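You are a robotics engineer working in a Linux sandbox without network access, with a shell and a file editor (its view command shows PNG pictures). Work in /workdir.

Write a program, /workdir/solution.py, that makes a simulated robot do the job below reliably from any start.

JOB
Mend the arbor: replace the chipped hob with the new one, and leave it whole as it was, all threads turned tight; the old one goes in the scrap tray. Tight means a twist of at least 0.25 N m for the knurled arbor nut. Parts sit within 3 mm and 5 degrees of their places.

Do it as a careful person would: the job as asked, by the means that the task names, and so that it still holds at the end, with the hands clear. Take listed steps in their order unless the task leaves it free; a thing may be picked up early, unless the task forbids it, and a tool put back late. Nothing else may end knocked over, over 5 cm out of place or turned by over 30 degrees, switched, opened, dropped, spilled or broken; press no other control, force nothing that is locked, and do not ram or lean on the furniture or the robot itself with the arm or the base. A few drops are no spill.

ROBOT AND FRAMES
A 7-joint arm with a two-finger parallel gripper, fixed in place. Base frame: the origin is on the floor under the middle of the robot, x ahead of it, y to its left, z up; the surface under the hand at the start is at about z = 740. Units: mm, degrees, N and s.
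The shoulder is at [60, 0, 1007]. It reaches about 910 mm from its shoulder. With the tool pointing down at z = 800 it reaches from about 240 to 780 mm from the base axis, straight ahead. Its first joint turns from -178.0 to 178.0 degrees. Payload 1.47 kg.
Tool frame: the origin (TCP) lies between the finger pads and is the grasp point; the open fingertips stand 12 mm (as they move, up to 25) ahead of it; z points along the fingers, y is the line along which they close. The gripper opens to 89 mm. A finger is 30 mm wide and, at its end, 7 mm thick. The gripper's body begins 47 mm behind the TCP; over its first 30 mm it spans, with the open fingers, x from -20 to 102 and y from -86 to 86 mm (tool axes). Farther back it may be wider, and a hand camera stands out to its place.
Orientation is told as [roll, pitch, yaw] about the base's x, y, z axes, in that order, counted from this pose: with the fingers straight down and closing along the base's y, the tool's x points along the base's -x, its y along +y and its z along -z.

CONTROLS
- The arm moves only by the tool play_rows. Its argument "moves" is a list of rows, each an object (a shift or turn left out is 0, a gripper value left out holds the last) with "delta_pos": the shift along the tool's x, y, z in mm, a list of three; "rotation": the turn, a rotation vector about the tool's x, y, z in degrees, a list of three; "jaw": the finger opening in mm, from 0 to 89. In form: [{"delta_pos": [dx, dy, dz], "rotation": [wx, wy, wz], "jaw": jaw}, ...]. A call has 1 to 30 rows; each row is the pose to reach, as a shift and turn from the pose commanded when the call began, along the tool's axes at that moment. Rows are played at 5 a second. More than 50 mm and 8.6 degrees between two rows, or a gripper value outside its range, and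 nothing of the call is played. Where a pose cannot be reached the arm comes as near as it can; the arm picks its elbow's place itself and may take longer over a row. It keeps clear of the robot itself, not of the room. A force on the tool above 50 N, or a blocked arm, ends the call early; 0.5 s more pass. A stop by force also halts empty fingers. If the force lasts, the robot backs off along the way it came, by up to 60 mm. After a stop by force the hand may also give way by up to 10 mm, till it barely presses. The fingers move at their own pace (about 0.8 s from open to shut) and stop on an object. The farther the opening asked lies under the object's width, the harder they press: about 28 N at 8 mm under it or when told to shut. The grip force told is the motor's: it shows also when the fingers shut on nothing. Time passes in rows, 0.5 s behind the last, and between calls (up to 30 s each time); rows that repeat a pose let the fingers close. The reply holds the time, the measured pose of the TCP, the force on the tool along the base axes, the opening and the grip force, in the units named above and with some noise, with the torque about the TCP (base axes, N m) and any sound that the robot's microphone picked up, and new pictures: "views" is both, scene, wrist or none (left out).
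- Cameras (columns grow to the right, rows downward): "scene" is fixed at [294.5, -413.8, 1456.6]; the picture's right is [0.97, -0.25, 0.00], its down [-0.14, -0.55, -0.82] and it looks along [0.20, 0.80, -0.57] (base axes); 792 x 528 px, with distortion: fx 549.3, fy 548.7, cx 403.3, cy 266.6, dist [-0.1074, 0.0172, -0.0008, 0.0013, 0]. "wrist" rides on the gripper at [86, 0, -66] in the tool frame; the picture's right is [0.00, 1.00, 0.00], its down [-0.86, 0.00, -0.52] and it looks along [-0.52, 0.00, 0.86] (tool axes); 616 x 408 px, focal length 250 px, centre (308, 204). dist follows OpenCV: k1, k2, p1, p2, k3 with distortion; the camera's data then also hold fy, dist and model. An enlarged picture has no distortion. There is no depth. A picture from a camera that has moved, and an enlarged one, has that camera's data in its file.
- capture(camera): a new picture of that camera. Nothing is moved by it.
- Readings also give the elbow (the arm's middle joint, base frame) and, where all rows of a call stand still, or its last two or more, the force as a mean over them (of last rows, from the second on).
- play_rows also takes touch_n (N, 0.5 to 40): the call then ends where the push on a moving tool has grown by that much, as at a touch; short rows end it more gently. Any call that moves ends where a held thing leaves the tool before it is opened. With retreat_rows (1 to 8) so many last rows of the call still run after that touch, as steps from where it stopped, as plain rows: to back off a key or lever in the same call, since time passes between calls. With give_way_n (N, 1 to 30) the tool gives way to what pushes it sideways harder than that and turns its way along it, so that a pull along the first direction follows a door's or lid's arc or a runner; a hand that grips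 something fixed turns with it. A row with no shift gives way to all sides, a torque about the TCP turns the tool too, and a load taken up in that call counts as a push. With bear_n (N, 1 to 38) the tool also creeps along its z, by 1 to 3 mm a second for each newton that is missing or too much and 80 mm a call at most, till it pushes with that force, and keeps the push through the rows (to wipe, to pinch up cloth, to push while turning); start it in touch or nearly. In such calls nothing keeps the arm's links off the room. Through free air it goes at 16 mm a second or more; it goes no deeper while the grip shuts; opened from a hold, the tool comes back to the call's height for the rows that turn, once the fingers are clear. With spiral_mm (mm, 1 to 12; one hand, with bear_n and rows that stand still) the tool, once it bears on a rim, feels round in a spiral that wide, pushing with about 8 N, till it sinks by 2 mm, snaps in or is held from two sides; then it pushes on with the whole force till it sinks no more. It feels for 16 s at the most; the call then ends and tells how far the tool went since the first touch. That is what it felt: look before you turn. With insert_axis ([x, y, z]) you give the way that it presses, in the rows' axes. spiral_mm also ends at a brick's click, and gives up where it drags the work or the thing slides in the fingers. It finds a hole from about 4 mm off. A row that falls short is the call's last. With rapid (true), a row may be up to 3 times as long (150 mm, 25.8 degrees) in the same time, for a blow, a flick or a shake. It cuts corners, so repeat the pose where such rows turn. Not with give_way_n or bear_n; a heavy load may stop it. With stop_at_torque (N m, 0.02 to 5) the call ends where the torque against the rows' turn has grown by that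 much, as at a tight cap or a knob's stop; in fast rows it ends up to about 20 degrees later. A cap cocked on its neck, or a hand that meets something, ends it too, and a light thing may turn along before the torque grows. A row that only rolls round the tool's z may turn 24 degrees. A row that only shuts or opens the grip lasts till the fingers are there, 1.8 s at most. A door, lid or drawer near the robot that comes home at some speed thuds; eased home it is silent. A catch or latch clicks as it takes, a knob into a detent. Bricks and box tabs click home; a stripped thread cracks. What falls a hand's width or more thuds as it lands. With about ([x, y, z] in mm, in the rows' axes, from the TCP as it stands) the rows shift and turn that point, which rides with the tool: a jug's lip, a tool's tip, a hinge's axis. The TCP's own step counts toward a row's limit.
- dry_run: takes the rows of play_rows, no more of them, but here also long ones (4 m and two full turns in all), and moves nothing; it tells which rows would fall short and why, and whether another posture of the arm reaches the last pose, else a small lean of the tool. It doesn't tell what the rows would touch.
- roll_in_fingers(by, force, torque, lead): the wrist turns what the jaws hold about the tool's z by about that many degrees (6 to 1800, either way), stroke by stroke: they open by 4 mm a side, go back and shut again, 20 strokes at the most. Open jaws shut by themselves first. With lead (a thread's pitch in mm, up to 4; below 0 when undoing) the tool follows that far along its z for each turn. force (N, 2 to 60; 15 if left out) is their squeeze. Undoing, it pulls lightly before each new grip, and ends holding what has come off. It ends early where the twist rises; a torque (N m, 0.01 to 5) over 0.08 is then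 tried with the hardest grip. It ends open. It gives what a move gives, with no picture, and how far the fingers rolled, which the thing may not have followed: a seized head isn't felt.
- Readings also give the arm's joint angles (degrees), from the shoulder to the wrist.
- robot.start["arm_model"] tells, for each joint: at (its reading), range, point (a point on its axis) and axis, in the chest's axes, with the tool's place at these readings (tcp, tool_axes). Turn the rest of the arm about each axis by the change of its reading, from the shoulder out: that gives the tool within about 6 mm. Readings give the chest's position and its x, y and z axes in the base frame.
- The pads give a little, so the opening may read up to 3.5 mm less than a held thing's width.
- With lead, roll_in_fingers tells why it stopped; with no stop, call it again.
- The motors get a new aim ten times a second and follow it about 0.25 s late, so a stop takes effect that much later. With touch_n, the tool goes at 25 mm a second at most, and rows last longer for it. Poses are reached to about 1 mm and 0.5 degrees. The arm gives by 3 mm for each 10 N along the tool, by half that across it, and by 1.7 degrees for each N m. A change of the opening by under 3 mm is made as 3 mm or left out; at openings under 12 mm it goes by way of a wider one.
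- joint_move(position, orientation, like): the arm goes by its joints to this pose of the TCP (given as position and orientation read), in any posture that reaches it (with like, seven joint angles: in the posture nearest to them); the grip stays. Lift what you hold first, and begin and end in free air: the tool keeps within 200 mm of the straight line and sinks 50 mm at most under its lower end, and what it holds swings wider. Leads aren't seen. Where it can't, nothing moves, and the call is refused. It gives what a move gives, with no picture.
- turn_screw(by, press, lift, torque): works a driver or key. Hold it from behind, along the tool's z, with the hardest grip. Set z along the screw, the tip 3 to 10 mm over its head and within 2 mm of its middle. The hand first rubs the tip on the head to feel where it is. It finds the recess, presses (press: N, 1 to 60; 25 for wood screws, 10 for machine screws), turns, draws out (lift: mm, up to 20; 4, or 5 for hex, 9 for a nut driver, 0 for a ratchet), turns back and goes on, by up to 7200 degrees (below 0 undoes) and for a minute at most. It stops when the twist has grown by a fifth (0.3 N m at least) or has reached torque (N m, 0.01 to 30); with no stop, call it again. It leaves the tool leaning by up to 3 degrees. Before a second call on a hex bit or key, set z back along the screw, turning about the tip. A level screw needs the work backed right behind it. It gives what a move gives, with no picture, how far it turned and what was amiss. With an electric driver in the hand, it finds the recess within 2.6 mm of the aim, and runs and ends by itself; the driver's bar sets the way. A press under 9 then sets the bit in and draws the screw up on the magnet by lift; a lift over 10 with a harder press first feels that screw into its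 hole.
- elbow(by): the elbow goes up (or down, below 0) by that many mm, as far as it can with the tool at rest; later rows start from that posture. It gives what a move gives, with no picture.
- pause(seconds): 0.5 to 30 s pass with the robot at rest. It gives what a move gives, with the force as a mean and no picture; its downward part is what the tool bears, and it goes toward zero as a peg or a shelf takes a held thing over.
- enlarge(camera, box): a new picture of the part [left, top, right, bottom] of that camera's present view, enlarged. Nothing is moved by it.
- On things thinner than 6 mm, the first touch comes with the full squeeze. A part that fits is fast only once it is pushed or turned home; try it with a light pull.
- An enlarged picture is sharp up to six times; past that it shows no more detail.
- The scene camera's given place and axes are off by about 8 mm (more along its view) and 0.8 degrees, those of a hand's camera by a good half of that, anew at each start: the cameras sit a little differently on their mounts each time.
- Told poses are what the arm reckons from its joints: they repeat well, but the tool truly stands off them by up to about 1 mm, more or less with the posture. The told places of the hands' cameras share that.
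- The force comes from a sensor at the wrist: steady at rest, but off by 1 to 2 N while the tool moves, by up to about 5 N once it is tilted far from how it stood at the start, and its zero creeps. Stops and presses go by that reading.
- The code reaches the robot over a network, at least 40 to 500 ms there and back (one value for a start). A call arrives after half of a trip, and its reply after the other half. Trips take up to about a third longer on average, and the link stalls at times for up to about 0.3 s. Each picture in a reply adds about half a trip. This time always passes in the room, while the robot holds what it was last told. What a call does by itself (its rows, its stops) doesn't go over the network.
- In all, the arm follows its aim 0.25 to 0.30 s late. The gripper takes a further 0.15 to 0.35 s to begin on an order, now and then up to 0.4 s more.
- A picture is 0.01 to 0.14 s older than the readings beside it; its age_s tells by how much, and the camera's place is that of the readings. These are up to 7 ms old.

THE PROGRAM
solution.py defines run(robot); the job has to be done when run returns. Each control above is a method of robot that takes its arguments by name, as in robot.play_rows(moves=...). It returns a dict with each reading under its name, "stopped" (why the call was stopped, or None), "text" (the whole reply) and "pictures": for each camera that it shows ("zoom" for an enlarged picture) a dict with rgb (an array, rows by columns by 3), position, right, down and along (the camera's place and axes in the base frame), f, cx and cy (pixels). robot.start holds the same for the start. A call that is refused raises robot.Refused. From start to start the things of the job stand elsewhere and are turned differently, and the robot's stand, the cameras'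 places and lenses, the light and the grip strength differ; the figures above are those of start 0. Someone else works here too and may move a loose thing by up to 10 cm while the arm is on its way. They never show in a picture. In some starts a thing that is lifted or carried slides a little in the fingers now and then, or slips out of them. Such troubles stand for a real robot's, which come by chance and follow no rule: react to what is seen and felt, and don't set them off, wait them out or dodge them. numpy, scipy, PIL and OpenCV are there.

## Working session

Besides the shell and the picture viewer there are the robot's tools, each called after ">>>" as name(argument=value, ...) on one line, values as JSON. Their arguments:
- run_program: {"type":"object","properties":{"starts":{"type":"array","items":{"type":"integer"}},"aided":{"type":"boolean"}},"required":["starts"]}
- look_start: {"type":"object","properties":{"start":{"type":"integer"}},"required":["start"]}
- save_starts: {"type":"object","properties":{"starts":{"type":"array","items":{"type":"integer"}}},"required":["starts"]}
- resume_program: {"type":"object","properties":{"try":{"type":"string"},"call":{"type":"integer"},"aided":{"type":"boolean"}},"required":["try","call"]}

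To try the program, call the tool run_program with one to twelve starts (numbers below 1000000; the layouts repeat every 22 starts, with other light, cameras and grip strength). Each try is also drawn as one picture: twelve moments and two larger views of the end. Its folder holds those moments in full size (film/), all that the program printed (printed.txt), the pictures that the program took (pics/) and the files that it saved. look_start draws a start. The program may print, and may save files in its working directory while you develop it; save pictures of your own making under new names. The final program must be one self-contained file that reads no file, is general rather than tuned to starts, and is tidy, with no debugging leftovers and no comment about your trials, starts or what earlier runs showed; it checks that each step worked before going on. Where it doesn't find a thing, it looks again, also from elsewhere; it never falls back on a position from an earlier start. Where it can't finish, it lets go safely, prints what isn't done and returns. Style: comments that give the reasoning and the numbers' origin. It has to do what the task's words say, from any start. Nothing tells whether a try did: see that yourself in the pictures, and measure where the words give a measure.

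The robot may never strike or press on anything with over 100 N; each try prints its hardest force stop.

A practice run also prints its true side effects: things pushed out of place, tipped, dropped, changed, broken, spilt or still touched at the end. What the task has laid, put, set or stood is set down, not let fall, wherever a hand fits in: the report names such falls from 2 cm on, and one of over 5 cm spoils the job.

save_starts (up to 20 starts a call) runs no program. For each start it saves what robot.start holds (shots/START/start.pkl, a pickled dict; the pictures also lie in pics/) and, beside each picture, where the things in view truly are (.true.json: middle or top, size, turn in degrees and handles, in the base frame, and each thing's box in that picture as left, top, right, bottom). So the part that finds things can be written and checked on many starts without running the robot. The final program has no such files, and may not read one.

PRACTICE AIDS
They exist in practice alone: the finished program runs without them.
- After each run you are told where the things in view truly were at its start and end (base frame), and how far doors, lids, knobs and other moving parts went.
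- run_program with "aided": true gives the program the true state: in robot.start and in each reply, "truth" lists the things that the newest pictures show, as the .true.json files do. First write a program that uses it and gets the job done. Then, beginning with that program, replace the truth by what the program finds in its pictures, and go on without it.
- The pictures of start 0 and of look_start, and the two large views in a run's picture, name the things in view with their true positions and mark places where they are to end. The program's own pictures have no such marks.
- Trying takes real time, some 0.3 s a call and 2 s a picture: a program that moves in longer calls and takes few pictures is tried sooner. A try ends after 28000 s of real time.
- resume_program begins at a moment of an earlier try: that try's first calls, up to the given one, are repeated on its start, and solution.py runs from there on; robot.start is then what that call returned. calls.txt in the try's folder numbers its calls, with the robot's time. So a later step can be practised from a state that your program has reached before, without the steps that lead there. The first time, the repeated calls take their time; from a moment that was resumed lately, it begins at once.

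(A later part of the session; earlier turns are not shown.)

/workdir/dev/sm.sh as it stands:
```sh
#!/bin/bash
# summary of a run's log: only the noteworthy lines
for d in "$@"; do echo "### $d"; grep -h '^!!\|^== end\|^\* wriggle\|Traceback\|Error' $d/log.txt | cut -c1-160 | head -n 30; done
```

>>> run_program(starts=[0,6,15,17,3,9], aided=true)

```text
start 0: the program ran to its end; ended at 683 s after 449 calls; force stops 0; side effects: none; picture: runs/013_start0/film.png
truly, at the start (base frame, mm): milling arbor middle [616.0, 318.0, 838.0], turned -99.0 degrees; short spacing ring middle [616.0, 318.0, 812.0], turned 171.0 degrees; hob middle [450.0, 509.0, 772.0], turned -128.0 degrees; long spacing ring middle [616.0, 318.0, 869.0], turned 171.0 degrees; running bush middle [616.0, 318.0, 895.0], turned 171.0 degrees; medium spacing ring middle [616.0, 318.0, 918.0], turned 171.0 degrees; knurled arbor nut middle [616.0, 318.0, 936.0], turned -99.0 degrees; chipped hob middle [616.0, 318.0, 838.0], turned 171.0 degrees; scrap tray top [593.0, 89.0, 744.0], turned -67.0 degrees
truly, at the end (base frame, mm): milling arbor middle [616.0, 318.0, 838.0], turned -99.0 degrees; short spacing ring middle [616.0, 318.0, 812.0], turned 171.0 degrees; hob middle [616.0, 318.0, 838.0], turned 172.0 degrees; long spacing ring middle [616.0, 318.0, 869.0], turned 171.0 degrees; running bush middle [616.0, 318.0, 895.0], turned 171.0 degrees; medium spacing ring middle [616.0, 318.0, 918.0], turned 171.0 degrees; knurled arbor nut middle [616.0, 318.0, 936.0], turned -165.0 degrees; chipped hob middle [594.0, 92.0, 764.0], turned 151.0 degrees; scrap tray top [593.0, 89.0, 744.0], turned -67.0 degrees; urethane spring middle [425.0, 162.0, 770.0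], turned -97.0 degrees; scrap tray middle [593.0, 89.0, 755.0], turned -67.0 degrees
The arbor is whole again with the new hob, and the old one is in the scrap tray.

start 6: the program ran to its end; ended at 771 s after 471 calls; force stops 0; side effects: none; picture: runs/013_start6/film.png
truly, at the start (base frame, mm): milling arbor middle [533.0, 406.0, 838.0], turned -21.0 degrees; short spacing ring middle [533.0, 406.0, 812.0], turned -111.0 degrees; hob middle [234.0, 444.0, 760.0], turned 40.0 degrees; long spacing ring middle [533.0, 406.0, 869.0], turned -111.0 degrees; running bush middle [533.0, 406.0, 895.0], turned -111.0 degrees; medium spacing ring middle [533.0, 406.0, 918.0], turned -111.0 degrees; knurled arbor nut middle [533.0, 406.0, 936.0], turned -21.0 degrees; chipped hob middle [533.0, 406.0, 838.0], turned -111.0 degrees; scrap tray top [669.0, 225.0, 744.0], turned -55.0 degrees
truly, at the end (base frame, mm): milling arbor middle [533.0, 406.0, 838.0], turned -21.0 degrees; short spacing ring middle [533.0, 406.0, 812.0], turned -111.0 degrees; hob middle [533.0, 406.0, 838.0], turned -111.0 degrees; long spacing ring middle [533.0, 406.0, 869.0], turned -111.0 degrees; running bush middle [533.0, 406.0, 895.0], turned -111.0 degrees; medium spacing ring middle [533.0, 406.0, 918.0], turned -110.0 degrees; knurled arbor nut middle [533.0, 406.0, 936.0], turned -91.0 degrees; chipped hob middle [664.0, 229.0, 764.0], turned -120.0 degrees; scrap tray top [669.0, 225.0, 744.0], turned -55.0 degrees; urethane spring middle [480.0, 198.0, 770.0], turned -64.0 degrees; arbor parts board middle [348.0, 611.0, 746.0], turned -66.0 degrees; scrap tray middle [669.0, 225.0, 755.0], turned -55.0 degrees
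new hob: the fingers missed it; looking again
The arbor is whole again with the new hob, and the old one is in the scrap tray.

start 15: the program ran to its end; ended at 358 s after 212 calls; force stops 0; side effects: none; picture: runs/013_start15/film.png
truly, at the start (base frame, mm): milling arbor middle [401.0, -378.0, 838.0], turned -178.0 degrees; short spacing ring middle [401.0, -378.0, 812.0], turned 92.0 degrees; hob middle [524.0, -221.0, 767.0], turned 44.0 degrees; long spacing ring middle [401.0, -378.0, 869.0], turned 92.0 degrees; running bush middle [401.0, -378.0, 895.0], turned 92.0 degrees; medium spacing ring middle [401.0, -378.0, 918.0], turned 92.0 degrees; knurled arbor nut middle [401.0, -378.0, 936.0], turned -178.0 degrees; chipped hob middle [401.0, -378.0, 838.0], turned 92.0 degrees; scrap tray top [342.0, -655.0, 744.0], turned -123.0 degrees; urethane spring middle [297.0, -488.0, 770.0], turned -143.0 degrees
truly, at the end (base frame, mm): milling arbor middle [401.0, -378.0, 838.0], turned -178.0 degrees; short spacing ring middle [401.0, -378.0, 812.0], turned 92.0 degrees; hob middle [524.0, -221.0, 767.0], turned 44.0 degrees; long spacing ring middle [401.0, -378.0, 869.0], turned 92.0 degrees; running bush middle [220.0, -560.0, 764.0], turned -26.0 degrees; medium spacing ring middle [465.0, -166.0, 748.0], turned 120.0 degrees; knurled arbor nut middle [384.0, -193.0, 750.0], turned 157.0 degrees; chipped hob middle [401.0, -378.0, 838.0], turned 92.0 degrees; scrap tray top [342.0, -655.0, 744.0], turned -123.0 degrees; urethane spring middle [297.0, -488.0, 770.0], turned -143.0 degrees; scrap tray middle [342.0, -655.0, 755.0], turned -123.0 degrees
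bush: it slipped out of the fingers; looking again
Stopped: the bush was not found.
Not done: remove the bush, remove the long ring, remove the chipped hob, refit the new hob, refit the long ring, refit the bush, refit the medium ring, refit the nut

start 17: the program ran to its end; ended at 715 s after 434 calls; force stops 0; side effects: none; picture: runs/013_start17/film.png
truly, at the start (base frame, mm): milling arbor middle [567.0, 423.0, 838.0], turned -71.0 degrees; short spacing ring middle [567.0, 423.0, 812.0], turned -161.0 degrees; hob middle [319.0, 492.0, 763.0], turned 70.0 degrees; long spacing ring middle [567.0, 423.0, 869.0], turned -161.0 degrees; running bush middle [567.0, 423.0, 895.0], turned -161.0 degrees; medium spacing ring middle [567.0, 423.0, 918.0], turned -161.0 degrees; knurled arbor nut middle [567.0, 423.0, 936.0], turned -71.0 degrees; chipped hob middle [567.0, 423.0, 838.0], turned -161.0 degrees; scrap tray top [748.0, 269.0, 744.0], turned -39.0 degrees
truly, at the end (base frame, mm): milling arbor middle [567.0, 423.0, 838.0], turned -71.0 degrees; short spacing ring middle [567.0, 423.0, 812.0], turned -161.0 degrees; hob middle [567.0, 423.0, 838.0], turned -161.0 degrees; long spacing ring middle [567.0, 423.0, 869.0], turned -161.0 degrees; running bush middle [567.0, 423.0, 895.0], turned -160.0 degrees; medium spacing ring middle [567.0, 423.0, 918.0], turned -160.0 degrees; knurled arbor nut middle [567.0, 423.0, 936.0], turned -143.0 degrees; chipped hob middle [745.0, 273.0, 764.0], turned 163.0 degrees; scrap tray top [748.0, 269.0, 744.0], turned -39.0 degrees; urethane spring middle [541.0, 241.0, 770.0], turned -64.0 degrees
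truly, parts that move: brown postal box left side turns from 90 (shut) to 0 (open) degrees: 0 at the start, 0 to 0 on the way, 0 at the end; brown postal box left front ear turns from 90 (shut) to 0 (open) degrees: 0 at the start, 0 to 0 on the way, 0 at the end; brown postal box left back ear turns from 90 (shut) to 0 (open) degrees: 0 at the start, 0 to 0 on the way, 0 at the end
The arbor is whole again with the new hob, and the old one is in the scrap tray.

start 3: the program ran to its end; ended at 874 s after 473 calls; force stops 0; side effects: none; picture: runs/013_start3/film.png
truly, at the start (base frame, mm): milling arbor middle [479.0, 273.0, 838.0], turned -57.0 degrees; short spacing ring middle [479.0, 273.0, 812.0], turned -147.0 degrees; hob middle [700.0, 327.0, 760.0], turned -171.0 degrees; long spacing ring middle [479.0, 273.0, 869.0], turned -147.0 degrees; running bush middle [479.0, 273.0, 895.0], turned -147.0 degrees; medium spacing ring middle [479.0, 273.0, 918.0], turned -147.0 degrees; knurled arbor nut middle [479.0, 273.0, 936.0], turned -57.0 degrees; chipped hob middle [479.0, 273.0, 838.0], turned -147.0 degrees; scrap tray top [631.0, 14.0, 744.0], turned -55.0 degrees; urethane spring middle [490.0, 124.0, 770.0], turned -106.0 degrees
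truly, at the end (base frame, mm): milling arbor middle [479.0, 273.0, 838.0], turned -57.0 degrees; short spacing ring middle [479.0, 273.0, 812.0], turned -148.0 degrees; hob middle [479.0, 273.0, 838.0], turned -146.0 degrees; long spacing ring middle [479.0, 273.0, 869.0], turned -146.0 degrees; running bush middle [479.0, 273.0, 895.0], turned -147.0 degrees; medium spacing ring middle [479.0, 273.0, 918.0], turned -147.0 degrees; knurled arbor nut middle [479.0, 273.0, 936.0], turned -117.0 degrees; chipped hob middle [629.0, 17.0, 764.0], turned -179.0 degrees; scrap tray top [631.0, 14.0, 744.0], turned -55.0 degrees; urethane spring middle [490.0, 124.0, 770.0], turned -106.0 degrees
truly, parts that move: brown postal box left side turns from 90 (shut) to 0 (open) degrees: 0 at the start, 0 to 0 on the way, 0 at the end; brown postal box left front ear turns from 90 (shut) to 0 (open) degrees: 0 at the start, 0 to 0 on the way, 0 at the end; brown postal box left back ear turns from 90 (shut) to 0 (open) degrees: 0 at the start, 0 to 0 on the way, 0 at the end
The arbor is whole again with the new hob, and the old one is in the scrap tray.

start 9: the program ran to its end; ended at 936 s after 504 calls; force stops 0; side effects: none; picture: runs/013_start9/film.png
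truly, at the start (base frame, mm): milling arbor middle [355.0, 372.0, 838.0], turned -77.0 degrees; short spacing ring middle [355.0, 372.0, 812.0], turned -167.0 degrees; hob middle [379.0, 645.0, 772.0], turned 86.0 degrees; long spacing ring middle [355.0, 372.0, 869.0], turned -167.0 degrees; running bush middle [355.0, 372.0, 895.0], turned -167.0 degrees; medium spacing ring middle [355.0, 372.0, 918.0], turned -167.0 degrees; knurled arbor nut middle [355.0, 372.0, 936.0], turned -77.0 degrees; chipped hob middle [355.0, 372.0, 838.0], turned -167.0 degrees; scrap tray top [624.0, 318.0, 744.0], turned -46.0 degrees; urethane spring middle [460.0, 277.0, 770.0], turned -63.0 degrees; scrap tray middle [624.0, 318.0, 755.0], turned -46.0 degrees
truly, at the end (base frame, mm): milling arbor middle [355.0, 372.0, 838.0], turned -77.0 degrees; short spacing ring middle [355.0, 372.0, 812.0], turned -167.0 degrees; hob middle [355.0, 372.0, 838.0], turned -166.0 degrees; long spacing ring middle [355.0, 372.0, 869.0], turned -167.0 degrees; running bush middle [355.0, 372.0, 895.0], turned -168.0 degrees; medium spacing ring middle [355.0, 372.0, 918.0], turned -167.0 degrees; knurled arbor nut middle [355.0, 372.0, 936.0], turned -135.0 degrees; chipped hob middle [620.0, 320.0, 764.0], turned 175.0 degrees; scrap tray top [624.0, 318.0, 744.0], turned -46.0 degrees; urethane spring middle [460.0, 277.0, 770.0], turned -63.0 degrees; arbor parts board middle [321.0, 685.0, 746.0], turned -49.0 degrees
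The arbor is whole again with the new hob, and the old one is in the scrap tray.
```

```bash
cd /workdir; dev/sm.sh runs/013*; grep -n "== remove bush" -A 60 runs/013_start15/log.txt | cut -c1-220
```

```text
### runs/013_start0
* wriggle bush 1 879.6
* wriggle done True 887.5
* wriggle chipped hob 1 817.9
* wriggle done True 823.4
!! The arbor is whole again with the new hob, and the old one is in the scrap tray.
== end calls 449 pics 81 cpu 18
### runs/013_start15
!! bush: it slipped out of the fingers; looking again
!! Stopped: the bush was not found.
!! Not done: remove the bush, remove the long ring, remove the chipped hob, refit the new hob, refit the long ring, refit the bush, refit the medium ring, refit
== end calls 212 pics 53 cpu 58
### runs/013_start17
!! The arbor is whole again with the new hob, and the old one is in the scrap tray.
== end calls 434 pics 80 cpu 17
### runs/013_start3
* wriggle bush 1 879.8
* wriggle done True 885.8
* wriggle chipped hob 1 817.9
* wriggle done True 823.8
!! The arbor is whole again with the new hob, and the old one is in the scrap tray.
== end calls 473 pics 91 cpu 34
### runs/013_start6
* wriggle bush 1 879.5
* wriggle done True 887.7
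!! new hob: the fingers missed it; looking again
!! The arbor is whole again with the new hob, and the old one is in the scrap tray.
== end calls 471 pics 85 cpu 19
### runs/013_start9
* wriggle bush 1 879.3
* wriggle done True 886.9
* wriggle chipped hob 1 817.8
* wriggle done True 824.6
!! The arbor is whole again with the new hob, and the old one is in the scrap tray.
== end calls 504 pics 91 cpu 35
130:== remove bush call 90
131-  .91 fly<travel<look_from  p[ 463.  -163.7  992.3] F[ 0.  -0.4  0.1] T[0.05, 0.0, 0.0] 55.7 j[-26, -7, 4, 120, 0, 66, 0] t158 
132-  .92 fly<travel<look_from  p[ 358.2 -304.6  990. ] F[ 0.4  0.7 -0.8] T[-0.13, 0.03, -0.03] 55.7 j[-38, -23, -6, 142, -4, 40, 3] t160 
133-  .93 enlarge pic17
134-    best_match [ 400.3 -376.3  936. ] lean0.0 yaw92.2 0.41
135-    refine [ 400.5 -376.1  936. ] lean0.0 yaw92.2 0.88
136-    refine [ 400.5 -376.1  936. ] lean0.0 yaw91.5 0.61
137-    find_notch [ 400.5 -376.1  936. ] lean0.0 yaw91.5 0.43
138-* arbor [ 400.5 -376.1  936. ] 91.5 [([401.0, -378.0, 838.0], 92.0)]
139-  .94 fly<travel<look_from  p[ 438.4 -265.1  969.5] F[ 0.4  0.5 -0.8] T[-0.1, 0.02, 0.0] 55.7 j[-31, -14, -3, 138, -1, 35, 0] t162 
140-  .95 enlarge pic18
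141-  .96 fly<travel<look_from  p[ 437.7 -265.8  992. ] F[ 0.5  0.3 -0.9] T[-0.07, 0.04, -0.01] 55.7 j[-31, -15, -3, 135, -1, 39, 0] t163 
142-  .97 fly<travel<look_from  p[ 286.9 -402.8  992.2] F[ 0.5  0.5 -0.9] T[-0.12, 0.04, -0.01] 55.7 j[-44, -16, -15, 136, -6, 39, 5] t165 
143-  .98 fly<travel<look_from  p[ 286.5 -402.2  969.9] F[ 0.5  0.5 -0.8] T[-0.12, 0.06, -0.01] 55.7 j[-44, -14, -15, 138, -6, 35, 4] t166 
144-  .99 enlarge pic19
145-    scan -0.6:0.52 -5.0:0.13 29.8:0.09 18.2:0.03
146-* on_arbor bush p[ 400.5 -376.1  910. ] lean 0.0 err[-0.5  1.9  0. ] yaw-0.5 tilt 0
147-* grip bush [array([-47.8, 507.4, 973. ,   0. ,  -0. ,   3.4])] 0.0
148-  .100 set_jaws<reach<take_on_shaft  p[ 286.6 -402.1  970. ] F[ 0.6  0.5 -0.7] T[-0.09, 0.07, -0.01] 69.6 j[-44, -14, -15, 138, -6, 35, 4] t168 
149-  .101 fly<travel<reach  p[ 286.3 -402.1  992.1] F[ 0.7  0.4 -0.8] T[-0.1, 0.07, -0.02] 69.6 j[-47, -16, -12, 136, -5, 39, 4] t169 
150-  .102 fly<travel<reach  p[ 400.7 -376.5  991.8] F[ 0.2 -0.4  0.3] T[0.04, 0.04, 0.0] 69.6 j[-39, 6, -8, 105, 1, 68, -4] t171 
151-  .103 fly<travel<reach  p[ 400.7 -376.2  973.7] F[ 0.3 -0.4 -0.2] T[0.06, 0.04, 0.01] 69.6 j[-39, 7, -8, 107, 1, 65, -4] t172 
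152-  .104 move<settle<reach  p[ 400.7 -376.2  973.9] F[ 0.2 -0.1 -0.1] T[0.01, 0.02, 0.0] 69.6 j[-39, 7, -8, 107, 1, 65, -4] t173 
153-  .105 feel<reach<take_on_shaft touch=3 p[ 400.8 -376.3  909. ] F[ 0.2 -0.6  0.1] T[0.08, 0.02, 0.01] 69.6 j[-39, 10, -8, 113, 1, 55, -4] t176 
154-  .106 move<settle<reach  p[ 400.7 -376.2  909.3] F[ 0.1 -0.5  0.1] T[0.07, 0.01, 0.01] 69.6 j[-39, 10, -8, 113, 1, 55, -4] t178 
155-  .107 set_jaws<close_on<grasp  p[ 400.6 -376.4  909.3] F[ 0.  -0.5  0.1] T[0.08, -0.03, -0.01] 47.3 j[-39, 10, -8, 113, 2, 55, -4] t179 
156-  .108 move<ease<take_on_shaft  p[ 400.6 -376.5  909.3] F[ 0.1 -0.4  0.2] T[0.09, -0.04, 0.0] 47.3 j[-39, 10, -8, 113, 2, 55, -4] t180 
157-  .109 feel<slide<remove touch=5 p[ 400.1 -376.4  973.3] F[ 0.3 -0.3 -3.6] T[0.04, 0.06, 0.0] 47.3 j[-39, 7, -9, 107, 1, 65, -4] t183 
158-* slid bush 941.0 944.0
159-  .110 enlarge pic20
160-    best_match [ 400.4 -376.7  974. ] lean0.1 yaw91.5 0.44
161-    best_match [ 401.  -376.8  974.7] lean0.1 yaw91.5 0.49
162-    refine [ 400.7 -376.7  974.5] lean0.4 yaw91.5 0.91
163-    refine [ 400.3 -376.5  974.2] lean0.1 yaw91.7 1.00
164-    find_notch [ 400.3 -376.5  974.2] lean0.1 yaw91.7 0.77
165-* load bush shift [ 0.4 -0.1 -0.2] turn [ 0.  -0.  -0.1] p[ 400.3 -376.5  974.2] lean 0.1 err[-0.7  1.5  0.2] yaw-0.3 tilt 0
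166-  .111 fly<travel<look_from  p[ 400.5 -376.3  991.8] F[ 0.3 -0.5 -3.3] T[0.08, 0.06, 0.0] 47.3 j[-39, 6, -9, 105, 1, 68, -4] t185 
167-  .112 fly<travel<look_from  p[ 208.2 -448.3  996.7] F[ 0.5  0.3 -4.4] T[-0.08, 0.08, -0.02] 47.3 j[-50, -14, -20, 133, -8, 40, 5] t187 
168-  .113 capture pic21
169-* spot bush [ 236. -532.  740.]
170-  .114 elbowfly<travel<set_down  p[ 208.6 -448.3  996.6] F[ 0.8  0.5 -4.1] T[-0.08, 0.11, -0.03] 47.3 j[-50, -14, -20, 133, -8, 41, 5] t188 
171-  .115 fly<travel<set_down  p[ 235.9 -531.9  845.1] F[ 0.5 -0.1  0.3] T[0.01, 0.07, 0.01] 37.7 j[-55, 26, -18, 104, 10, 51, 15] t190 @ 6: the held thing left the tool
172-!! bush: it slipped out of the fingers; looking again
173-== free_hand bush call 115
174-  .116 set_jaws<free_hand<mend  p[ 235.9 -532.   845.2] F[ 0.4 -0.3  0. ] T[0.05, 0.08, 0.0] 67.7 j[-55, 26, -18, 104, 10, 51, 15] t192 
175-  .117 straighten<free_hand<mend  p[ 235.7 -531.4 1079.2] F[0.3 0.  0.3] T[0.01, 0.05, 0.0] 67.7 j[-54, 18, -21, 76, 6, 86, 18] t194 
176-  .118 joint_movestraighten<free_hand<mend  p[ 211.1 -455.3 1080. ] F[0.2 0.  0. ] T[-0.01, 0.02, 0.0] 67.7 j[-65, 0, -6, 98, 0, 81, 0] t195 
177:== remove bush call 118
178-  .119 fly<travel<look_from  p[ 183.5 -487.2  844.3] F[ 1.1 -0.1 -0.5] T[-0.03, 0.16, -0.03] 67.7 j[-72, 7, -3, 138, 1, 14, -1] t197 
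179-  .120 enlarge pic22
180-  .121 fly<travel<look_from  p[ 251.8 -465.7  843.6] F[ 0.3  0.4 -0.6] T[-0.09, 0.04, 0.0] 67.7 j[-67, 7, 0, 138, 0, 13, 0] t199 
181-  .122 enlarge pic23
182-    best_match [ 247.9 -542.3  770. ] lean0.0 yaw0.0 0.05
183-    best_match [ 246.  -541.5  778.4] lean0.0 yaw0.0 0.02
184-    refine [ 245.8 -542.   778.5] lean1.9 yaw-0.0 0.21
185-    best_match [ 247.1 -543.1  776. ] lean24.0 yaw-0.0 0.05
186-    best_match [ 242.4 -542.1  789. ] lean34.0 yaw-3.4 0.04
187-    refine [ 242.3 -542.2  789.8] lean34.6 yaw-3.4 0.25
188-* inspect bush [ 235.9 -531.9  770. ] truth ([220.0, -560.0, 764.0], -26.0, 90)
189-  .123 fly<travel<look_from  p[ 198.7 -419.7 1099.3] F[ 0.8  0.5 -0.5] T[-0.11, 0.12, -0.04] 67.7 j[-69, -22, -2, 124, -1, 58, 0] t203 
190-  .124 capture pic24
191-  .125 fly<travel<look_from  p[ 168.5 -513.   843.5] F[ 0.7  0.3 -0.8] T[-0.09, 0.11, -0.02] 67.7 j[-70, 11, -7, 133, 4, 15, -3] t206 
192-  .126 enlarge pic25
193-  .127 fly<travel<look_from  p[ 238.7 -493.5  843.6] F[ 0.8  0.7 -0.6] T[-0.15, 0.12, -0.03] 67.7 j[-65, 11, -4, 133, 2, 15, -2] t207 
194-  .128 enlarge pic26
195-    best_match [ 221.4 -564.6  776. ] lean0.0 yaw0.0 0.15
196-    best_match [ 220.4 -565.5  779.1] lean0.0 yaw0.0 0.12
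197-    refine [ 220.2 -565.4  779.2] lean1.5 yaw0.0 0.33
198-    best_match [ 208.6 -547.8  776. ] lean34.0 yaw4.5 0.21
199-    best_match [ 211.2 -545.8  762.7] lean24.0 yaw2.3 0.13
200-    refine [ 211.3 -545.7  763.8] lean24.3 yaw2.3 0.27
201-* inspect bush [ 219. -559.  776.] truth ([220.0, -560.0, 764.0], -26.0, 90)
202-  .129 fly<travel<look_from  p[ 244.6 -448.7  843.9] F[ 0.5  0.5 -0.8] T[-0.12, 0.06, -0.01] 67.7 j[-63, 4, -4, 142, 1, 12, -1] t213 
203-  .130 enlarge pic27
204-  .131 fly<travel<look_from  p[ 244.9 -449.   992.5] F[ 0.6  0.5 -0.6] T[-0.1, 0.08, -0.02] 67.7 j[-66, -11, -1, 131, 0, 39, 0] t215 
205-  .132 fly<travel<look_from  p[ 309.  -416.7  992.3] F[ 0.8  0.8 -0.7] T[-0.15, 0.08, -0.03] 67.7 j[-61, -11, 2, 131, 0, 39, 0] t216 
206-  .133 fly<travel<look_from  p[ 308.7 -417.   973.9] F[ 0.5  0.7 -0.7] T[-0.14, 0.05, -0.03] 67.7 j[-61, -9, 2, 133, 0, 36, 0] t217 
207-  .134 enlarge pic28
208-    best_match [ 297.4 -481.8  776. ] lean0.0 yaw0.0 0.26
209-    best_match [ 297.6 -481.7  775.2] lean0.0 yaw0.0 0.19
210-    refine [ 297.6 -481.6  774.6] lean0.3 yaw0.0 0.28
211-    best_match [ 303.  -484.2  770. ] lean34.0 yaw4.6 0.34
212-    best_match [ 301.6 -484.6  779.3] lean34.0 yaw1.8 0.23
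213-    refine [ 302.  -484.6  779.7] lean34.5 yaw1.8 0.30
214-* inspect bush [ 303. -485.  776.] truth ([220.0, -560.0, 764.0], -26.0, 90)
215-  .135 fly<travel<look_from  p[ 308.9 -417.2  991.9] F[ 0.6  0.6 -1. ] T[-0.15, 0.06, -0.02] 67.7 j[-61, -11, 2, 131, 0, 39, 0] t223 
216-  .136 fly<travel<look_from  p[608.7 129.7 991.7] F[ 0.3  0.3 -0.9] T[-0.04, -0.01, 0.0] 67.7 j[-19, 4, 33, 115, -3, 41, 2] t228 
217-  .137 fly<travel<look_from  p[608.  128.7 842.4] F[ 0.3  0.2 -0.4] T[-0.03, 0.01, 0.0] 67.7 j[-17, 19, 29, 124, -24, 20, 18] t229 
218-  .138 enlarge pic29
219-  .139 elbowfly<travel<look_from  p[608.1 128.8 842.9] F[ 0.3  0.3 -0.6] T[-0.04, 0.0, -0.01] 67.7 j[-17, 19, 29, 124, -24, 20, 18] t231 
220-  .140 fly<travel<look_from  p[586.6 198.8 843.7] F[ 0.2  0.2 -0.8] T[-0.01, 0.0, 0.0] 67.7 j[-11, 20, 31, 123, -26, 20, 18] t232 
221-  .141 enlarge pic30
222-    best_match [631.4 198.6 776. ] lean0.0 yaw0.0 0.09
223-    best_match [631.  200.4 772.3] lean0.0 yaw0.0 0.05
224-    refine [631.1 200.6 774.2] lean0.3 yaw0.0 0.13
225-    best_match [634.6 197.  782. ] lean24.0 yaw-2.3 0.11
226-    best_match [636.1 194.6 787.9] lean34.0 yaw-3.1 0.06
227-    refine [636.1 194.7 787.9] lean34.3 yaw-3.6 0.14
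228-* inspect bush [653. 181. 776.] truth ([220.0, -560.0, 764.0], -26.0, 90)
229-  .142 elbowfly<travel<look_from  p[586.7 198.5 843.8] F[ 0.4  0.2 -0.7] T[-0.03, 0.02, 0.01] 67.7 j[7, 17, 13, 124, -9, 18, 7] t238 
230-  .143 fly<travel<look_from  p[586.7 198.3 992.3] F[ 0.3  0.1 -0.5] T[-0.01, 0.02, 0.0] 67.7 j[4, 3, 16, 115, -1, 41, 0] t239 
231-  .144 fly<travel<look_from  p[ 319.7 -348.1 1076.9] F[ 0.9  0.6 -0.6] T[-0.12, 0.12, -0.03] 67.7 j[-33, -25, -16, 128, -10, 56, 7] t244 
232-  .145 fly<travel<look_from  p[ 185.3 -381.5 1099.2] F[ 0.7  0.5 -0.8] T[-0.12, 0.09, -0.02] 67.7 j[-43, -33, -21, 130, -16, 62, 12] t246 
233-  .146 capture pic31
234-  .147 elbowfly<travel<look_from  p[ 186.3 -381.6 1099. ] F[ 0.6  0.4 -0.7] T[-0.09, 0.09, -0.02] 67.7 j[-58, -31, -10, 130, -7, 60, 6] t247 
235-  .148 fly<travel<look_from  p[ 169.9 -512.7  843.2] F[ 0.6  0.4 -0.4] T[-0.09, 0.08, -0.02] 67.7 j[-58, 11, -18, 133, 10, 15, -7] t250 
236-  .149 enlarge pic32
237-  .150 fly<travel<look_from  p[ 239.7 -493.3  844.7] F[ 0.4  0.4 -0.7] T[-0.1, 0.05, 0.0] 67.7 j[-53, 11, -15, 133, 8, 15, -6] t251 
```

View /workdir/runs/013_start15/film.png

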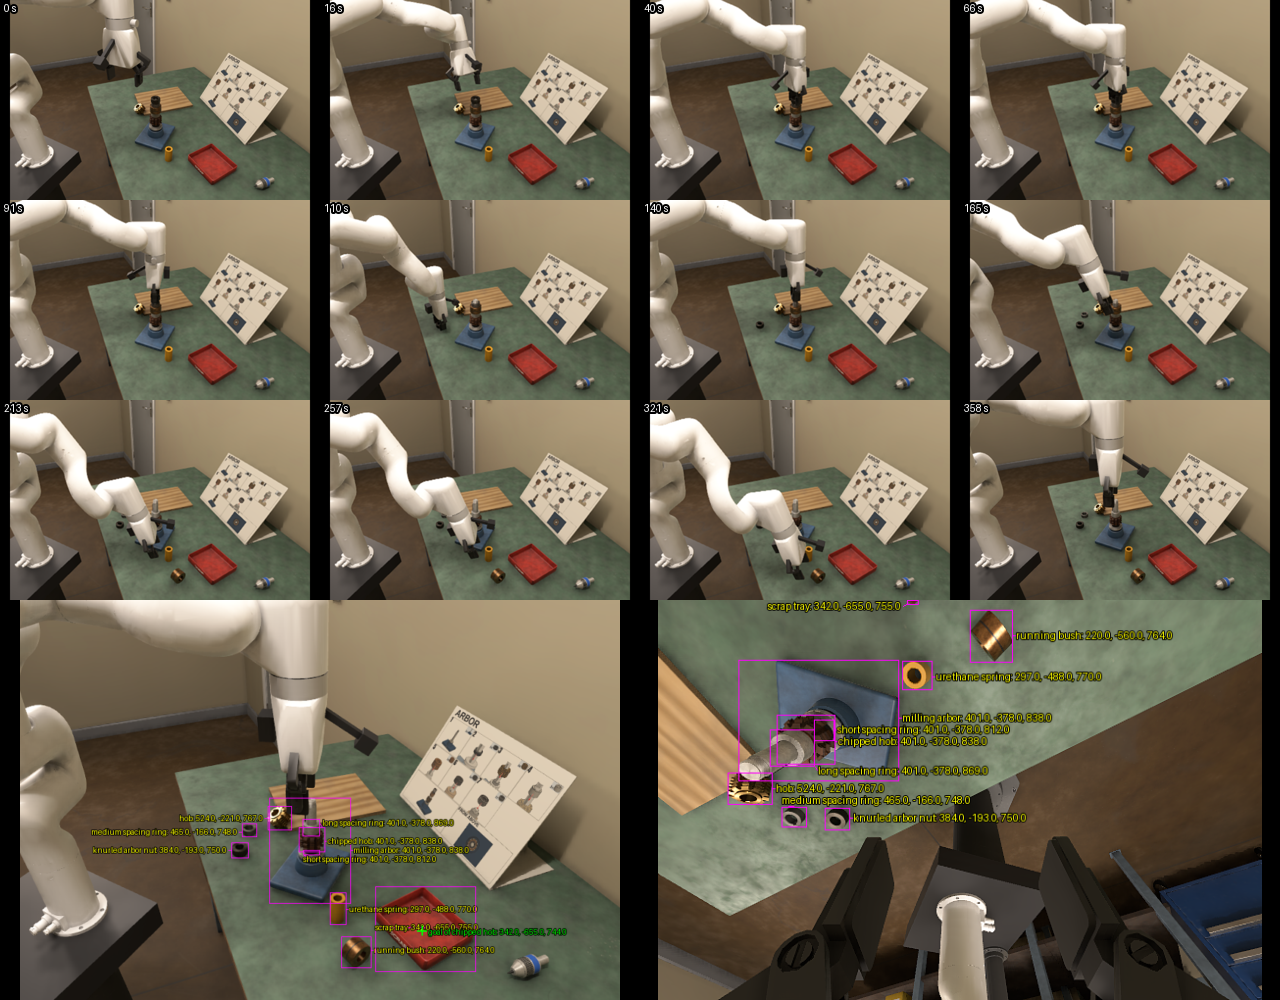

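```bash
cd /workdir; grep -n "wriggle bush" -B6 -A8 runs/013_start0/log.txt | cut -c1-200; grep -n "wriggle chipped" -B6 -A8 runs/013_start0/log.txt | cut -c1-200;  grep -n "missed it" -B42 -A3 runs/013_start6/log.txt | cut -c1-200
```

```text
152-  .104 move<settle<reach  p[615.  317.6 974. ] F[-0.1  0.   0. ] T[-0.01, -0.03, 0.01] 69.6 j[23, 35, 9, 66, -5, 78, 4] t174 
153-  .105 feel<reach<take_on_shaft touch=3 p[614.9 318.3 908.7] F[-0.2  0.   0. ] T[-0.01, -0.04, 0.0] 69.6 j[23, 37, 9, 75, -6, 68, 4] t177 
154-  .106 move<settle<reach  p[615.1 318.5 909.3] F[-0.1  0.   0.1] T[-0.02, -0.01, 0.0] 69.6 j[23, 37, 9, 75, -6, 68, 4] t178 
155-  .107 set_jaws<close_on<grasp  p[615.3 318.  909.3] F[ 0.1 -0.5  0.2] T[-0.07, -0.08, -0.01] 47.2 j[23, 37, 9, 74, -6, 68, 4] t180 
156-  .108 move<ease<take_on_shaft  p[615.3 318.  909.3] F[ 0.8 -1.6  0.2] T[-0.04, -0.03, -0.02] 47.2 j[23, 37, 9, 74, -6, 68, 4] t181 
157-  .109 feel<slide<remove touch=5 p[615.4 317.9 908.9] F[ 1.2  0.  -3.2] T[0.01, -0.06, 0.01] 47.2 j[23, 37, 9, 75, -6, 68, 4] t182 @ 3: touch
158:* wriggle bush 1 879.6
159-  .110 move<ease<wriggle  p[615.5 318.1 909. ] F[-0.2 -1.2 -3. ] T[0.01, -0.03, 0.03] 47.2 j[23, 36, 9, 75, -6, 68, 4] t183 
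160-  .111 move<wriggle<slide  p[615.4 317.9 916.8] F[ 0.1 -0.3 -3.8] T[0.0, -0.04, 0.0] 47.2 j[23, 36, 9, 74, -6, 69, 4] t184 
161-* wriggle done True 887.5
162-  .112 feel<slide<remove touch=5 p[615.4 318.3 974.3] F[-0.2  0.  -3.7] T[-0.01, -0.03, 0.0] 47.2 j[23, 35, 9, 66, -5, 78, 4] t187 
163-* slid bush 941.0 945.0
164-  .113 enlarge pic20
165-    best_match [615.2 318.2 975. ] lean0.4 yaw172.5 0.42
166-    best_match [615.1 318.8 974.8] lean0.4 yaw172.5 0.47
255-  .171 feel<reach<take_on_shaft touch=3 p[611.9 316.7 850.7] F[0.  0.3 0.2] T[-0.06, 0.02, -0.02] 74.8 j[51, 31, -27, 124, -24, -24, 32] t275 
256-  .172 move<settle<reach  p[612.1 316.2 851.9] F[-0.2  0.2  0.1] T[-0.03, -0.02, -0.02] 74.8 j[50, 31, -27, 124, -24, -24, 32] t276 
257-  .173 move<settle<reach  p[612.2 316.2 851.9] F[-0.1  0.1  0. ] T[-0.03, -0.01, -0.01] 74.8 j[50, 31, -27, 124, -24, -24, 32] t277 
258-  .174 set_jaws<close_on<grasp  p[612.1 316.4 851. ] F[-0.2  0.1  0. ] T[-0.05, -0.04, -0.03] 53.2 j[49, 31, -26, 124, -25, -23, 33] t279 
259-  .175 move<ease<take_on_shaft  p[612.1 316.4 851. ] F[0.1 0.  0.3] T[-0.05, -0.03, -0.03] 53.2 j[50, 31, -26, 124, -25, -23, 33] t280 
260-  .176 feel<slide<remove touch=5 p[612.  316.3 850.9] F[-0.5  0.1 -0.1] T[-0.02, -0.06, -0.03] 53.2 j[49, 31, -26, 124, -25, -23, 32] t281 @ 2: touch
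261:* wriggle chipped hob 1 817.9
262-  .177 move<ease<wriggle  p[612.  316.3 851. ] F[-0.1 -0.1  0. ] T[-0.01, 0.04, -0.04] 53.2 j[50, 31, -27, 124, -24, -24, 32] t282 
263-  .178 move<wriggle<slide  p[611.8 316.4 856.4] F[-0.2 -0.1 -4. ] T[-0.02, -0.04, -0.02] 53.2 j[50, 30, -27, 124, -24, -23, 32] t283 
264-* wriggle done True 823.4
265-  .179 feel<slide<remove touch=5 p[611.9 316.1 957.4] F[-0.2  0.1 -3.9] T[-0.03, -0.03, -0.02] 53.2 j[37, 14, -12, 124, -30, -7, 31] t288 
266-  .180 feel<slide<remove touch=5 p[611.9 316.7 977.1] F[-0.3  0.4 -3.9] T[-0.05, -0.04, -0.06] 53.2 j[31, 12, -6, 123, -28, -4, 28] t289 
267-* slid chipped hob 941.0 944.1
268-  .181 enlarge pic30
269-    best_match [614.9 318.3 982.1] lean0.5 yaw171.5 0.49
283-  .191 fly<travel<set_down  p[661.7 228.5 821.7] F[ 0.9  0.6 -5.7] T[0.02, -0.11, 0.05] 53.3 j[-4, 39, 34, 121, 29, -28, -43] t328 
284-  .192 feel<set_down<remove touch=2 p[661.4 229.1 777. ] F[ 1.1  0.5 -4.3] T[0.02, -0.12, 0.05] 53.3 j[-4, 47, 34, 119, 24, -33, -42] t331 @ 12: touch
285-  .193 feel<set_down<remove touch=2 p[661.2 228.7 777. ] F[ 1.2  0.4 -4.4] T[0.04, -0.17, 0.06] 53.3 j[-4, 47, 34, 119, 24, -33, -41] t332 @ 2: touch
286-  .194 set_jaws<release<let_go  p[661.2 228.7 777. ] F[ 0.8  0.4 -2.6] T[0.05, -0.13, 0.07] 72.9 j[-4, 47, 34, 119, 24, -33, -41] t334 
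287-  .195 let_go<set_down<remove  p[660.5 228.3 821.3] F[ 1.   0.2 -2. ] T[0.07, -0.12, 0.09] 72.9 j[-4, 39, 33, 121, 28, -28, -41] t336 
288-  .196 elbowfly<travel<look_from  p[661.5 228.6 822.3] F[ 0.8  0.5 -1.9] T[0.03, -0.14, 0.05] 72.9 j[0, 37, 26, 122, 21, -27, -31] t337 
289-  .197 fly<travel<look_from  p[660.8 228.  844.8] F[ 1.1  0.6 -1.8] T[0.02, -0.1, 0.06] 72.9 j[0, 33, 26, 123, 22, -24, -31] t338 
290-  .198 elbowfly<travel<look_from  p[661. 228. 845.] F[ 0.8  0.3 -1.9] T[0.04, -0.13, 0.07] 72.9 j[11, 31, 10, 124, 3, -23, -9] t339 
291-  .199 fly<travel<look_from  p[ 554.   188.7 1099. ] F[ 0.   0.8 -0.2] T[-0.12, -0.02, -0.01] 72.9 j[18, -5, 2, 108, 0, 57, 0] t342 
292-  .200 capture pic32
293-  .201 fly<travel<look_from  p[ 435.3  143.  1099. ] F[ 0.3  0.7 -0.4] T[-0.1, 0.01, -0.01] 72.9 j[18, -30, 1, 130, 1, 60, 0] t344 
294-  .202 capture pic33
295-  .203 fly<travel<look_from  p[ 647.3  -42.6 1098.4] F[ 0.2  0.5 -0.5] T[-0.09, -0.01, -0.01] 72.9 j[5, 5, -9, 95, 1, 59, 0] t348 
296-  .204 capture pic34
297-* tray [670.7 224.  770. ] [669.0, 225.0, 755.0]
298-== refit new hob call 204
299-  .205 fly<travel<look_from  p[ 443.   329.8 1099.1] F[ 0.2  1.  -0.3] T[-0.13, 0.02, 0.0] 72.9 j[26, -10, 12, 113, 3, 57, -2] t351 
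300-  .206 capture pic35
301-  .207 fly<travel<look_from  p[252.3 376.1 992.4] F[ 0.   0.8 -0.9] T[-0.08, 0.0, 0.01] 72.9 j[41, -25, 20, 142, 14, 42, -10] t354 
302-  .208 elbowfly<travel<look_from  p[252.2 376.4 992.7] F[ 0.1  0.9 -0.3] T[-0.11, 0.03, 0.02] 72.9 j[41, -25, 20, 142, 14, 42, -10] t355 
303-  .209 fly<travel<look_from  p[252.4 376.3 844.5] F[ 0.1  0.9 -0.3] T[-0.13, 0.01, 0.02] 72.9 j[38, -6, 25, 154, 10, 11, -8] t357 
304-  .210 enlarge pic36
305-  .211 fly<travel<look_from  p[186.8 403.4 844.2] F[ 0.1  0.9 -0.5] T[-0.1, 0.02, 0.02] 72.9 j[43, -6, 30, 154, 11, 11, -7] t359 
306-  .212 enlarge pic37
307-    best_match [234.4 444.8 780. ] lean0.0 yaw0.0 0.35
308-    best_match [234.  444.5 779.2] lean0.0 yaw0.0 0.48
309-    refine [233.9 444.6 779.9] lean0.3 yaw0.0 0.73
310-    refine [233.9 444.6 779.9] lean0.0 yaw40.5 0.72
311-    find_notch [233.9 444.6 779.9] lean0.0 yaw40.5 0.72
312-* inspect new hob [241.6 443.2 786. ] p[233.9 444.6 779.9] lean 0.0 err[-0.1  0.6 -0.1] yaw0.5 tilt 0
313-* grip new hob [array([ 68.3, 474.7, 773.3,  33.4, -34.4,  44.2]), array([ 41. , 623.1, 977.3, -47.4,  -7.6, -80.8])] 23.2
314-* grip new hob [array([ 40.7, 620. , 977.3,  -7.1, -47.5,  -8.5])] 10.3
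315-* grip new hob [array([ 68.6, 477.4, 774.9,   0. ,   0. ,  43.8]), array([ 49.9, 459.9, 775. ,   0. ,  -0. , -72. ])] 2.9
316-  .213 set_jaws<reach<pick  p[186.8 403.3 844.2] F[ 0.1  0.8 -0.3] T[-0.1, 0.03, 0.02] 75.5 j[44, -6, 30, 154, 11, 11, -7] t361 
317-  .214 fly<travel<reach  p[233.9 445.1 845.4] F[-0.1  0.6  0.5] T[-0.1, -0.01, 0.01] 75.5 j[40, 12, 29, 124, -8, 44, -37] t363 
318-  .215 elbowfly<travel<reach  p[233.8 444.9 845.3] F[-0.3  0.3  0.3] T[-0.05, -0.03, 0.01] 75.5 j[40, 12, 29, 124, -8, 44, -37] t364 
319-  .216 fly<travel<reach  p[234.4 444.5 829.8] F[-0.1  0.7  0.3] T[-0.11, -0.01, 0.0] 75.5 j[40, 14, 28, 125, -10, 42, -36] t366 
320-  .217 move<settle<reach  p[234.3 444.4 829.9] F[0.1 0.6 0.4] T[-0.09, 0.02, 0.0] 75.5 j[40, 14, 28, 125, -10, 42, -36] t367 
321-  .218 feel<reach<pick touch=3 p[233.6 445.4 775.2] F[0.  0.8 0.5] T[-0.12, 0.0, 0.01] 75.5 j[43, 22, 25, 126, -16, 34, -31] t370 
322-  .219 move<settle<reach  p[233.7 445.4 775.4] F[-0.1  0.7  0.5] T[-0.1, -0.01, 0.0] 75.5 j[43, 22, 25, 126, -16, 34, -31] t371 
323-  .220 move<settle<reach  p[233.8 444.1 775.3] F[0.1 0.7 0.5] T[-0.11, 0.02, 0.0] 75.5 j[43, 21, 25, 126, -16, 34, -31] t372 
324-  .221 set_jaws<close_on<grasp  p[233.5 443.9 774.5] F[0.1 0.8 1.2] T[-0.1, 0.01, 0.01] 42.5 j[43, 21, 25, 126, -16, 34, -31] t374 
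325:!! new hob: the fingers missed it; looking again
326-== free_hand new hob call 221
327-  .222 set_jaws<free_hand<mend  p[234.4 444.1 774.6] F[-0.4  0.4  0.6] T[-0.05, -0.02, 0.0] 72.5 j[43, 21, 25, 126, -16, 34, -31] t376 
328-  .223 straighten<free_hand<mend  p[ 233.3  443.1 1079.7] F[0.  0.2 0. ] T[-0.03, -0.01, 0.0] 72.5 j[37, 0, 31, 99, 0, 81, -44] t378 
```

```bash
cd /workdir; grep -h -A1 "scan" runs/013*/log.txt | grep -v '^--' | paste - - | awk '{print $2,$3,$4,$8,$9,$10}' | sort -k4 | column -c 200; grep -n "== refit nut" -A200 runs/013_start0/log.txt | cut -c1-180 | grep -v "best_match\|refine\|fly<" | head -120
```

```text
629:== refit nut call 380
634-  .385 enlarge pic73
636-  .387 enlarge pic74
640-* inspect nut [455.8 224.8 759.4] p[456.1 224.8 759.6] lean 0.0 err[-0.9 -0.2 -0.4] yaw148.0 tilt 0
641-* grip nut [array([ 29.6, 455.5, 765.6,   0. ,  -0. ,   2.4]), array([ 29.8, 639.6, 970. ,   0. ,  -0. ,   2.4])] 0.0
642-  .388 set_jaws<reach<pick  p[388.  226.8 843.6] F[ 0.1 -0.1  0.1] T[0.0, 0.0, 0.02] 59.6 j[19, -10, 17, 159, 10, 10, -7] t568 
645-  .391 move<settle<reach  p[456.5 225.  829.9] F[-0.1 -0.1  0.1] T[0.01, -0.02, 0.01] 59.6 j[13, 9, 16, 130, -4, 40, 0] t571 
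646-  .392 feel<reach<pick touch=3 p[456.3 224.6 765.5] F[ 0.1 -0.1  0. ] T[0.0, 0.0, 0.01] 59.6 j[14, 18, 14, 131, -9, 30, 4] t574 
647-  .393 move<settle<reach  p[456.3 224.6 765.5] F[-0.  -0.1  0.1] T[0.0, -0.01, 0.01] 59.6 j[14, 18, 14, 131, -9, 30, 4] t575 
648-  .394 set_jaws<close_on<grasp  p[456.3 224.6 765.6] F[ 0.  -0.   0.1] T[0.0, -0.01, 0.01] 37.9 j[14, 18, 14, 131, -9, 30, 4] t577 
650-  .396 enlarge pic75
654-* load nut shift [-0.2  0.1  0. ] turn [ 0.  0. -0.] p[456.3 225.  843.9] lean 0.0 err[-0.7 -0.  -0.1] yaw148.0 tilt 0
656-  .398 enlarge pic76
660-    find_notch [615.  318.1 936. ] lean0.0 yaw171.9 0.39
661-* arbor [615.  318.1 936. ] 171.9 [([616.0, 318.0, 838.0], 171.0)]
663-  .400 enlarge pic77
667-* load nut shift [ 0.1 -0.2 -0.1] turn [ 0.  0. -0.] p[614.9 317.9 975.2] lean 0.1 err[-0.1 -0.1 -0.8] yaw147.9 tilt 0
668-  .401 move<settle<put_on  p[615.2 318.3 970.2] F[ 0.  -0.1 -1. ] T[0.0, 0.01, 0.02] 37.9 j[19, 36, 16, 66, -9, 78, 2] t584 
669-  .402 feel<slide<put_on touch=5 p[615.3 317.7 959.1] F[-0.1  0.4  0.2] T[-0.01, -0.03, 0.02] 37.9 j[19, 36, 16, 68, -9, 76, 3] t586 @ 3: touch
670-  .403 feel<slide<put_on touch=5 p[615.3 317.7 959.1] F[-1.4 -0.7  4.3] T[-0.04, 0.06, 0.03] 37.9 j[19, 36, 16, 68, -9, 76, 3] t587 
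671-* slid nut 933.0 933.2
672-  .404 set_jaws<release<let_go  p[615.3 317.7 959. ] F[-0.1  0.1  0.3] T[-0.04, -0.01, 0.02] 58.4 j[19, 36, 16, 68, -9, 76, 3] t588 
673-  .405 let_go<put_on<fetch  p[615.2 317.7 971.8] F[ 0.   0.  -0.1] T[-0.01, -0.02, 0.02] 58.4 j[19, 36, 16, 66, -9, 78, 2] t589 
674:== refit nut call 405
677-  .408 enlarge pic78
679-  .410 enlarge pic79
683-* inspect nut [615.2 317.7 953.2] p[615.  318.1 953.1] lean 0.0 err[-1.   0.1  0.1] yaw148.0 tilt 0
684-  .411 set_jaws<reach<screw_on  p[ 546.6  319.7 1006.5] F[ 0.1 -0.1  0.1] T[0.0, 0.0, 0.02] 58.4 j[14, 6, 19, 109, -3, 44, 2] t594 
687-  .414 move<settle<reach  p[615.4 318.1 974.3] F[ 0.   0.  -0.1] T[-0.01, -0.01, 0.02] 58.4 j[19, 36, 16, 65, -10, 79, 4] t598 
688-  .415 feel<reach<screw_on touch=3 p[615.  318.4 958.8] F[ 0.  -0.1  0.2] T[0.0, -0.01, 0.01] 58.4 j[19, 36, 16, 68, -10, 76, 4] t600 
689-  .416 move<settle<reach  p[614.9 318.6 959.1] F[ 0.  -0.   0.1] T[-0.03, -0.01, 0.01] 58.4 j[19, 36, 16, 68, -10, 76, 4] t601 
690-  .417 roll<regrip_nut<screw_on  p[615.2 318.1 954.5] F[ 0.2 -0.6  0.1] T[-0.01, -0.02, 0.02] 36.8 j[3, 42, 42, 68, -27, 79, -151] t605 
691-  .418 roll<screw_on<refit stop_=0.15 p[615.2 317.7 953.2] F[ 0.4 -0.4  1.9] T[-0.04, 0.02, 0.05] 36.8 j[36, 35, -10, 69, 6, 75, 152] t608 
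692-  .419 roll<regrip_nut<screw_on  p[614.8 317.8 955. ] F[ 0.6 -0.3  0. ] T[-0.02, 0.02, 0.03] 37.7 j[3, 41, 42, 68, -27, 78, -143] t614 
693-  .420 roll<screw_on<refit stop_=0.15 p[614.8 317.4 953.6] F[-1.2 -2.3  4.4] T[0.0, 0.09, 0.04] 37.7 j[36, 35, -10, 69, 6, 75, 160] t617 
694-  .421 roll<regrip_nut<screw_on  p[615.2 317.8 955.1] F[ 0.3 -0.7  0.5] T[-0.04, 0.0, 0.03] 36.8 j[4, 41, 41, 68, -26, 79, -143] t622 
695-  .422 roll<screw_on<refit stop_=0.15 p[615.2 318.  953.6] F[-2.2 -1.9  3.8] T[0.0, 0.05, 0.05] 36.8 j[37, 36, -12, 69, 7, 75, 159] t626 
696-  .423 roll<regrip_nut<screw_on  p[615.  318.1 954.5] F[ 0.3 -1.3  0. ] T[-0.04, 0.03, 0.03] 37.7 j[5, 41, 39, 68, -25, 78, -143] t632 
697-  .424 roll<screw_on<refit stop_=0.15 p[615.2 317.9 953.1] F[-0.9 -2.9  2.1] T[0.06, 0.05, 0.05] 37.7 j[39, 36, -14, 69, 8, 74, 159] t635 
698-  .425 roll<regrip_nut<screw_on  p[614.6 317.9 955.2] F[-0.3 -1.7  0.5] T[0.07, -0.01, 0.05] 37.7 j[5, 41, 39, 68, -25, 78, -142] t640 
699-  .426 roll<screw_on<refit stop_=0.15 p[614.8 317.6 953.8] F[-1.3 -2.2  3.8] T[0.04, 0.02, 0.06] 37.7 j[39, 36, -14, 69, 8, 75, 159] t646 
700-  .427 roll<regrip_nut<screw_on  p[614.9 318.  954.9] F[ 0.2  0.  -0.1] T[0.04, -0.11, 0.04] 36.8 j[6, 40, 37, 68, -24, 78, -143] t652 
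701-  .428 roll<screw_on<refit stop_=0.15 p[615.6 317.9 953.8] F[1.3 0.2 0.4] T[0.02, 0.09, -0.24] 36.8 j[27, 35, 2, 69, -1, 74, 49] t656 @ 19: the torque grew by the amount asked
702-  .429 roll<regrip_nut<screw_on  p[615.4 317.4 954.8] F[-2.8 -1.6  0.7] T[0.01, -0.08, 0.11] 37.7 j[16, 36, 21, 69, -13, 75, -54] t660 
703-  .430 roll<screw_on<refit  p[615.4 317.4 954.8] F[ 0.2 -0.2 -0.1] T[-0.01, 0.18, 0.37] 37.7 j[16, 36, 20, 69, -12, 75, -52] t660 
704-  .431 roll<screw_on<refit  p[615.4 317.6 954.8] F[ 0.2  0.  -0.4] T[0.01, 0.01, 0.39] 37.9 j[16, 36, 20, 69, -12, 75, -49] t662 
705-  .432 roll<screw_on<refit  p[615.4 317.5 954.8] F[ 0.4 -0.2 -0.2] T[0.01, 0.03, 0.35] 37.9 j[17, 36, 19, 69, -12, 75, -46] t663 
706-  .433 roll<screw_on<refit  p[615.4 317.5 954.7] F[-0.3 -0.8 -0.1] T[0.0, -0.01, 0.28] 37.9 j[17, 36, 19, 69, -11, 75, -44] t664 
707-  .434 roll<screw_on<refit  p[615.4 317.5 954.7] F[ 0.1 -0.4 -0.2] T[0.01, 0.08, 0.23] 37.7 j[17, 36, 18, 69, -11, 75, -41] t665 
708-  .435 roll<screw_on<refit  p[615.4 317.9 954.7] F[ 0.4 -0.1 -0.1] T[0.0, 0.01, 0.19] 37.7 j[18, 36, 18, 69, -11, 75, -38] t666 
709-  .436 roll<screw_on<refit  p[615.3 317.6 954.7] F[ 0.7 -0.4 -2.2] T[0.01, 0.17, 0.04] 37.2 j[18, 36, 17, 69, -10, 75, -35] t668 
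710-  .437 roll<screw_on<refit  p[615.4 317.7 955. ] F[-0.2 -0.4 -2.9] T[-0.06, 0.05, 0.14] 36.8 j[18, 36, 17, 69, -10, 75, -32] t669 
711-  .438 roll<screw_on<refit  p[615.3 318.  954.8] F[ 0.2 -0.5 -2.1] T[0.05, 0.06, 0.4] 36.8 j[19, 36, 16, 69, -10, 75, -30] t670 
712-  .439 roll<screw_on<refit  p[615.3 318.  954.8] F[ 0.7 -0.5 -1.8] T[0.12, 0.0, 0.41] 36.8 j[19, 36, 16, 69, -9, 75, -27] t671 
713-  .440 roll<screw_on<refit  p[615.3 318.  954.8] F[ 0.4 -0.9 -1.5] T[0.07, 0.03, 0.56] 36.8 j[19, 36, 15, 69, -9, 75, -24] t672 
714-  .441 set_jaws<screw_on<refit  p[614.9 317.5 955.1] F[ 0.3 -0.3 -0.8] T[0.02, 0.0, 0.01] 58.4 j[19, 35, 15, 70, -9, 75, -23] t674 
715-  .442 move<screw_on<refit  p[615.1 318.4 972.1] F[ 0.  -0.1 -0.4] T[0.01, -0.01, 0.03] 58.4 j[19, 35, 15, 67, -9, 77, -23] t675 
716:== refit nut call 442
719-  .445 enlarge pic80
721-  .447 enlarge pic81
725-* inspect nut [615.  318.1 946. ] p[615.3 318.1 945.5] lean 0.0 err[-0.7  0.1 -0.5] yaw165.0 tilt 0
726-  .448 straighten<mend<run  p[ 545.6  320.  1080. ] F[ 0.2  0.1 -0.4] T[-0.01, 0.0, 0.02] 58.4 j[18, 4, 15, 99, -1, 55, 0] t681 
727-  .449 joint_movestraighten<mend<run  p[ 460.5  264.  1080.2] F[-0.2  0.2 -0.1] T[-0.03, -0.05, 0.02] 58.4 j[17, 0, 15, 98, 0, 81, 0] t683 
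728-!! The arbor is whole again with the new hob, and the old one is in the scrap tray.
729-== end calls 449 pics 81 cpu 18bash: column: command not found
```

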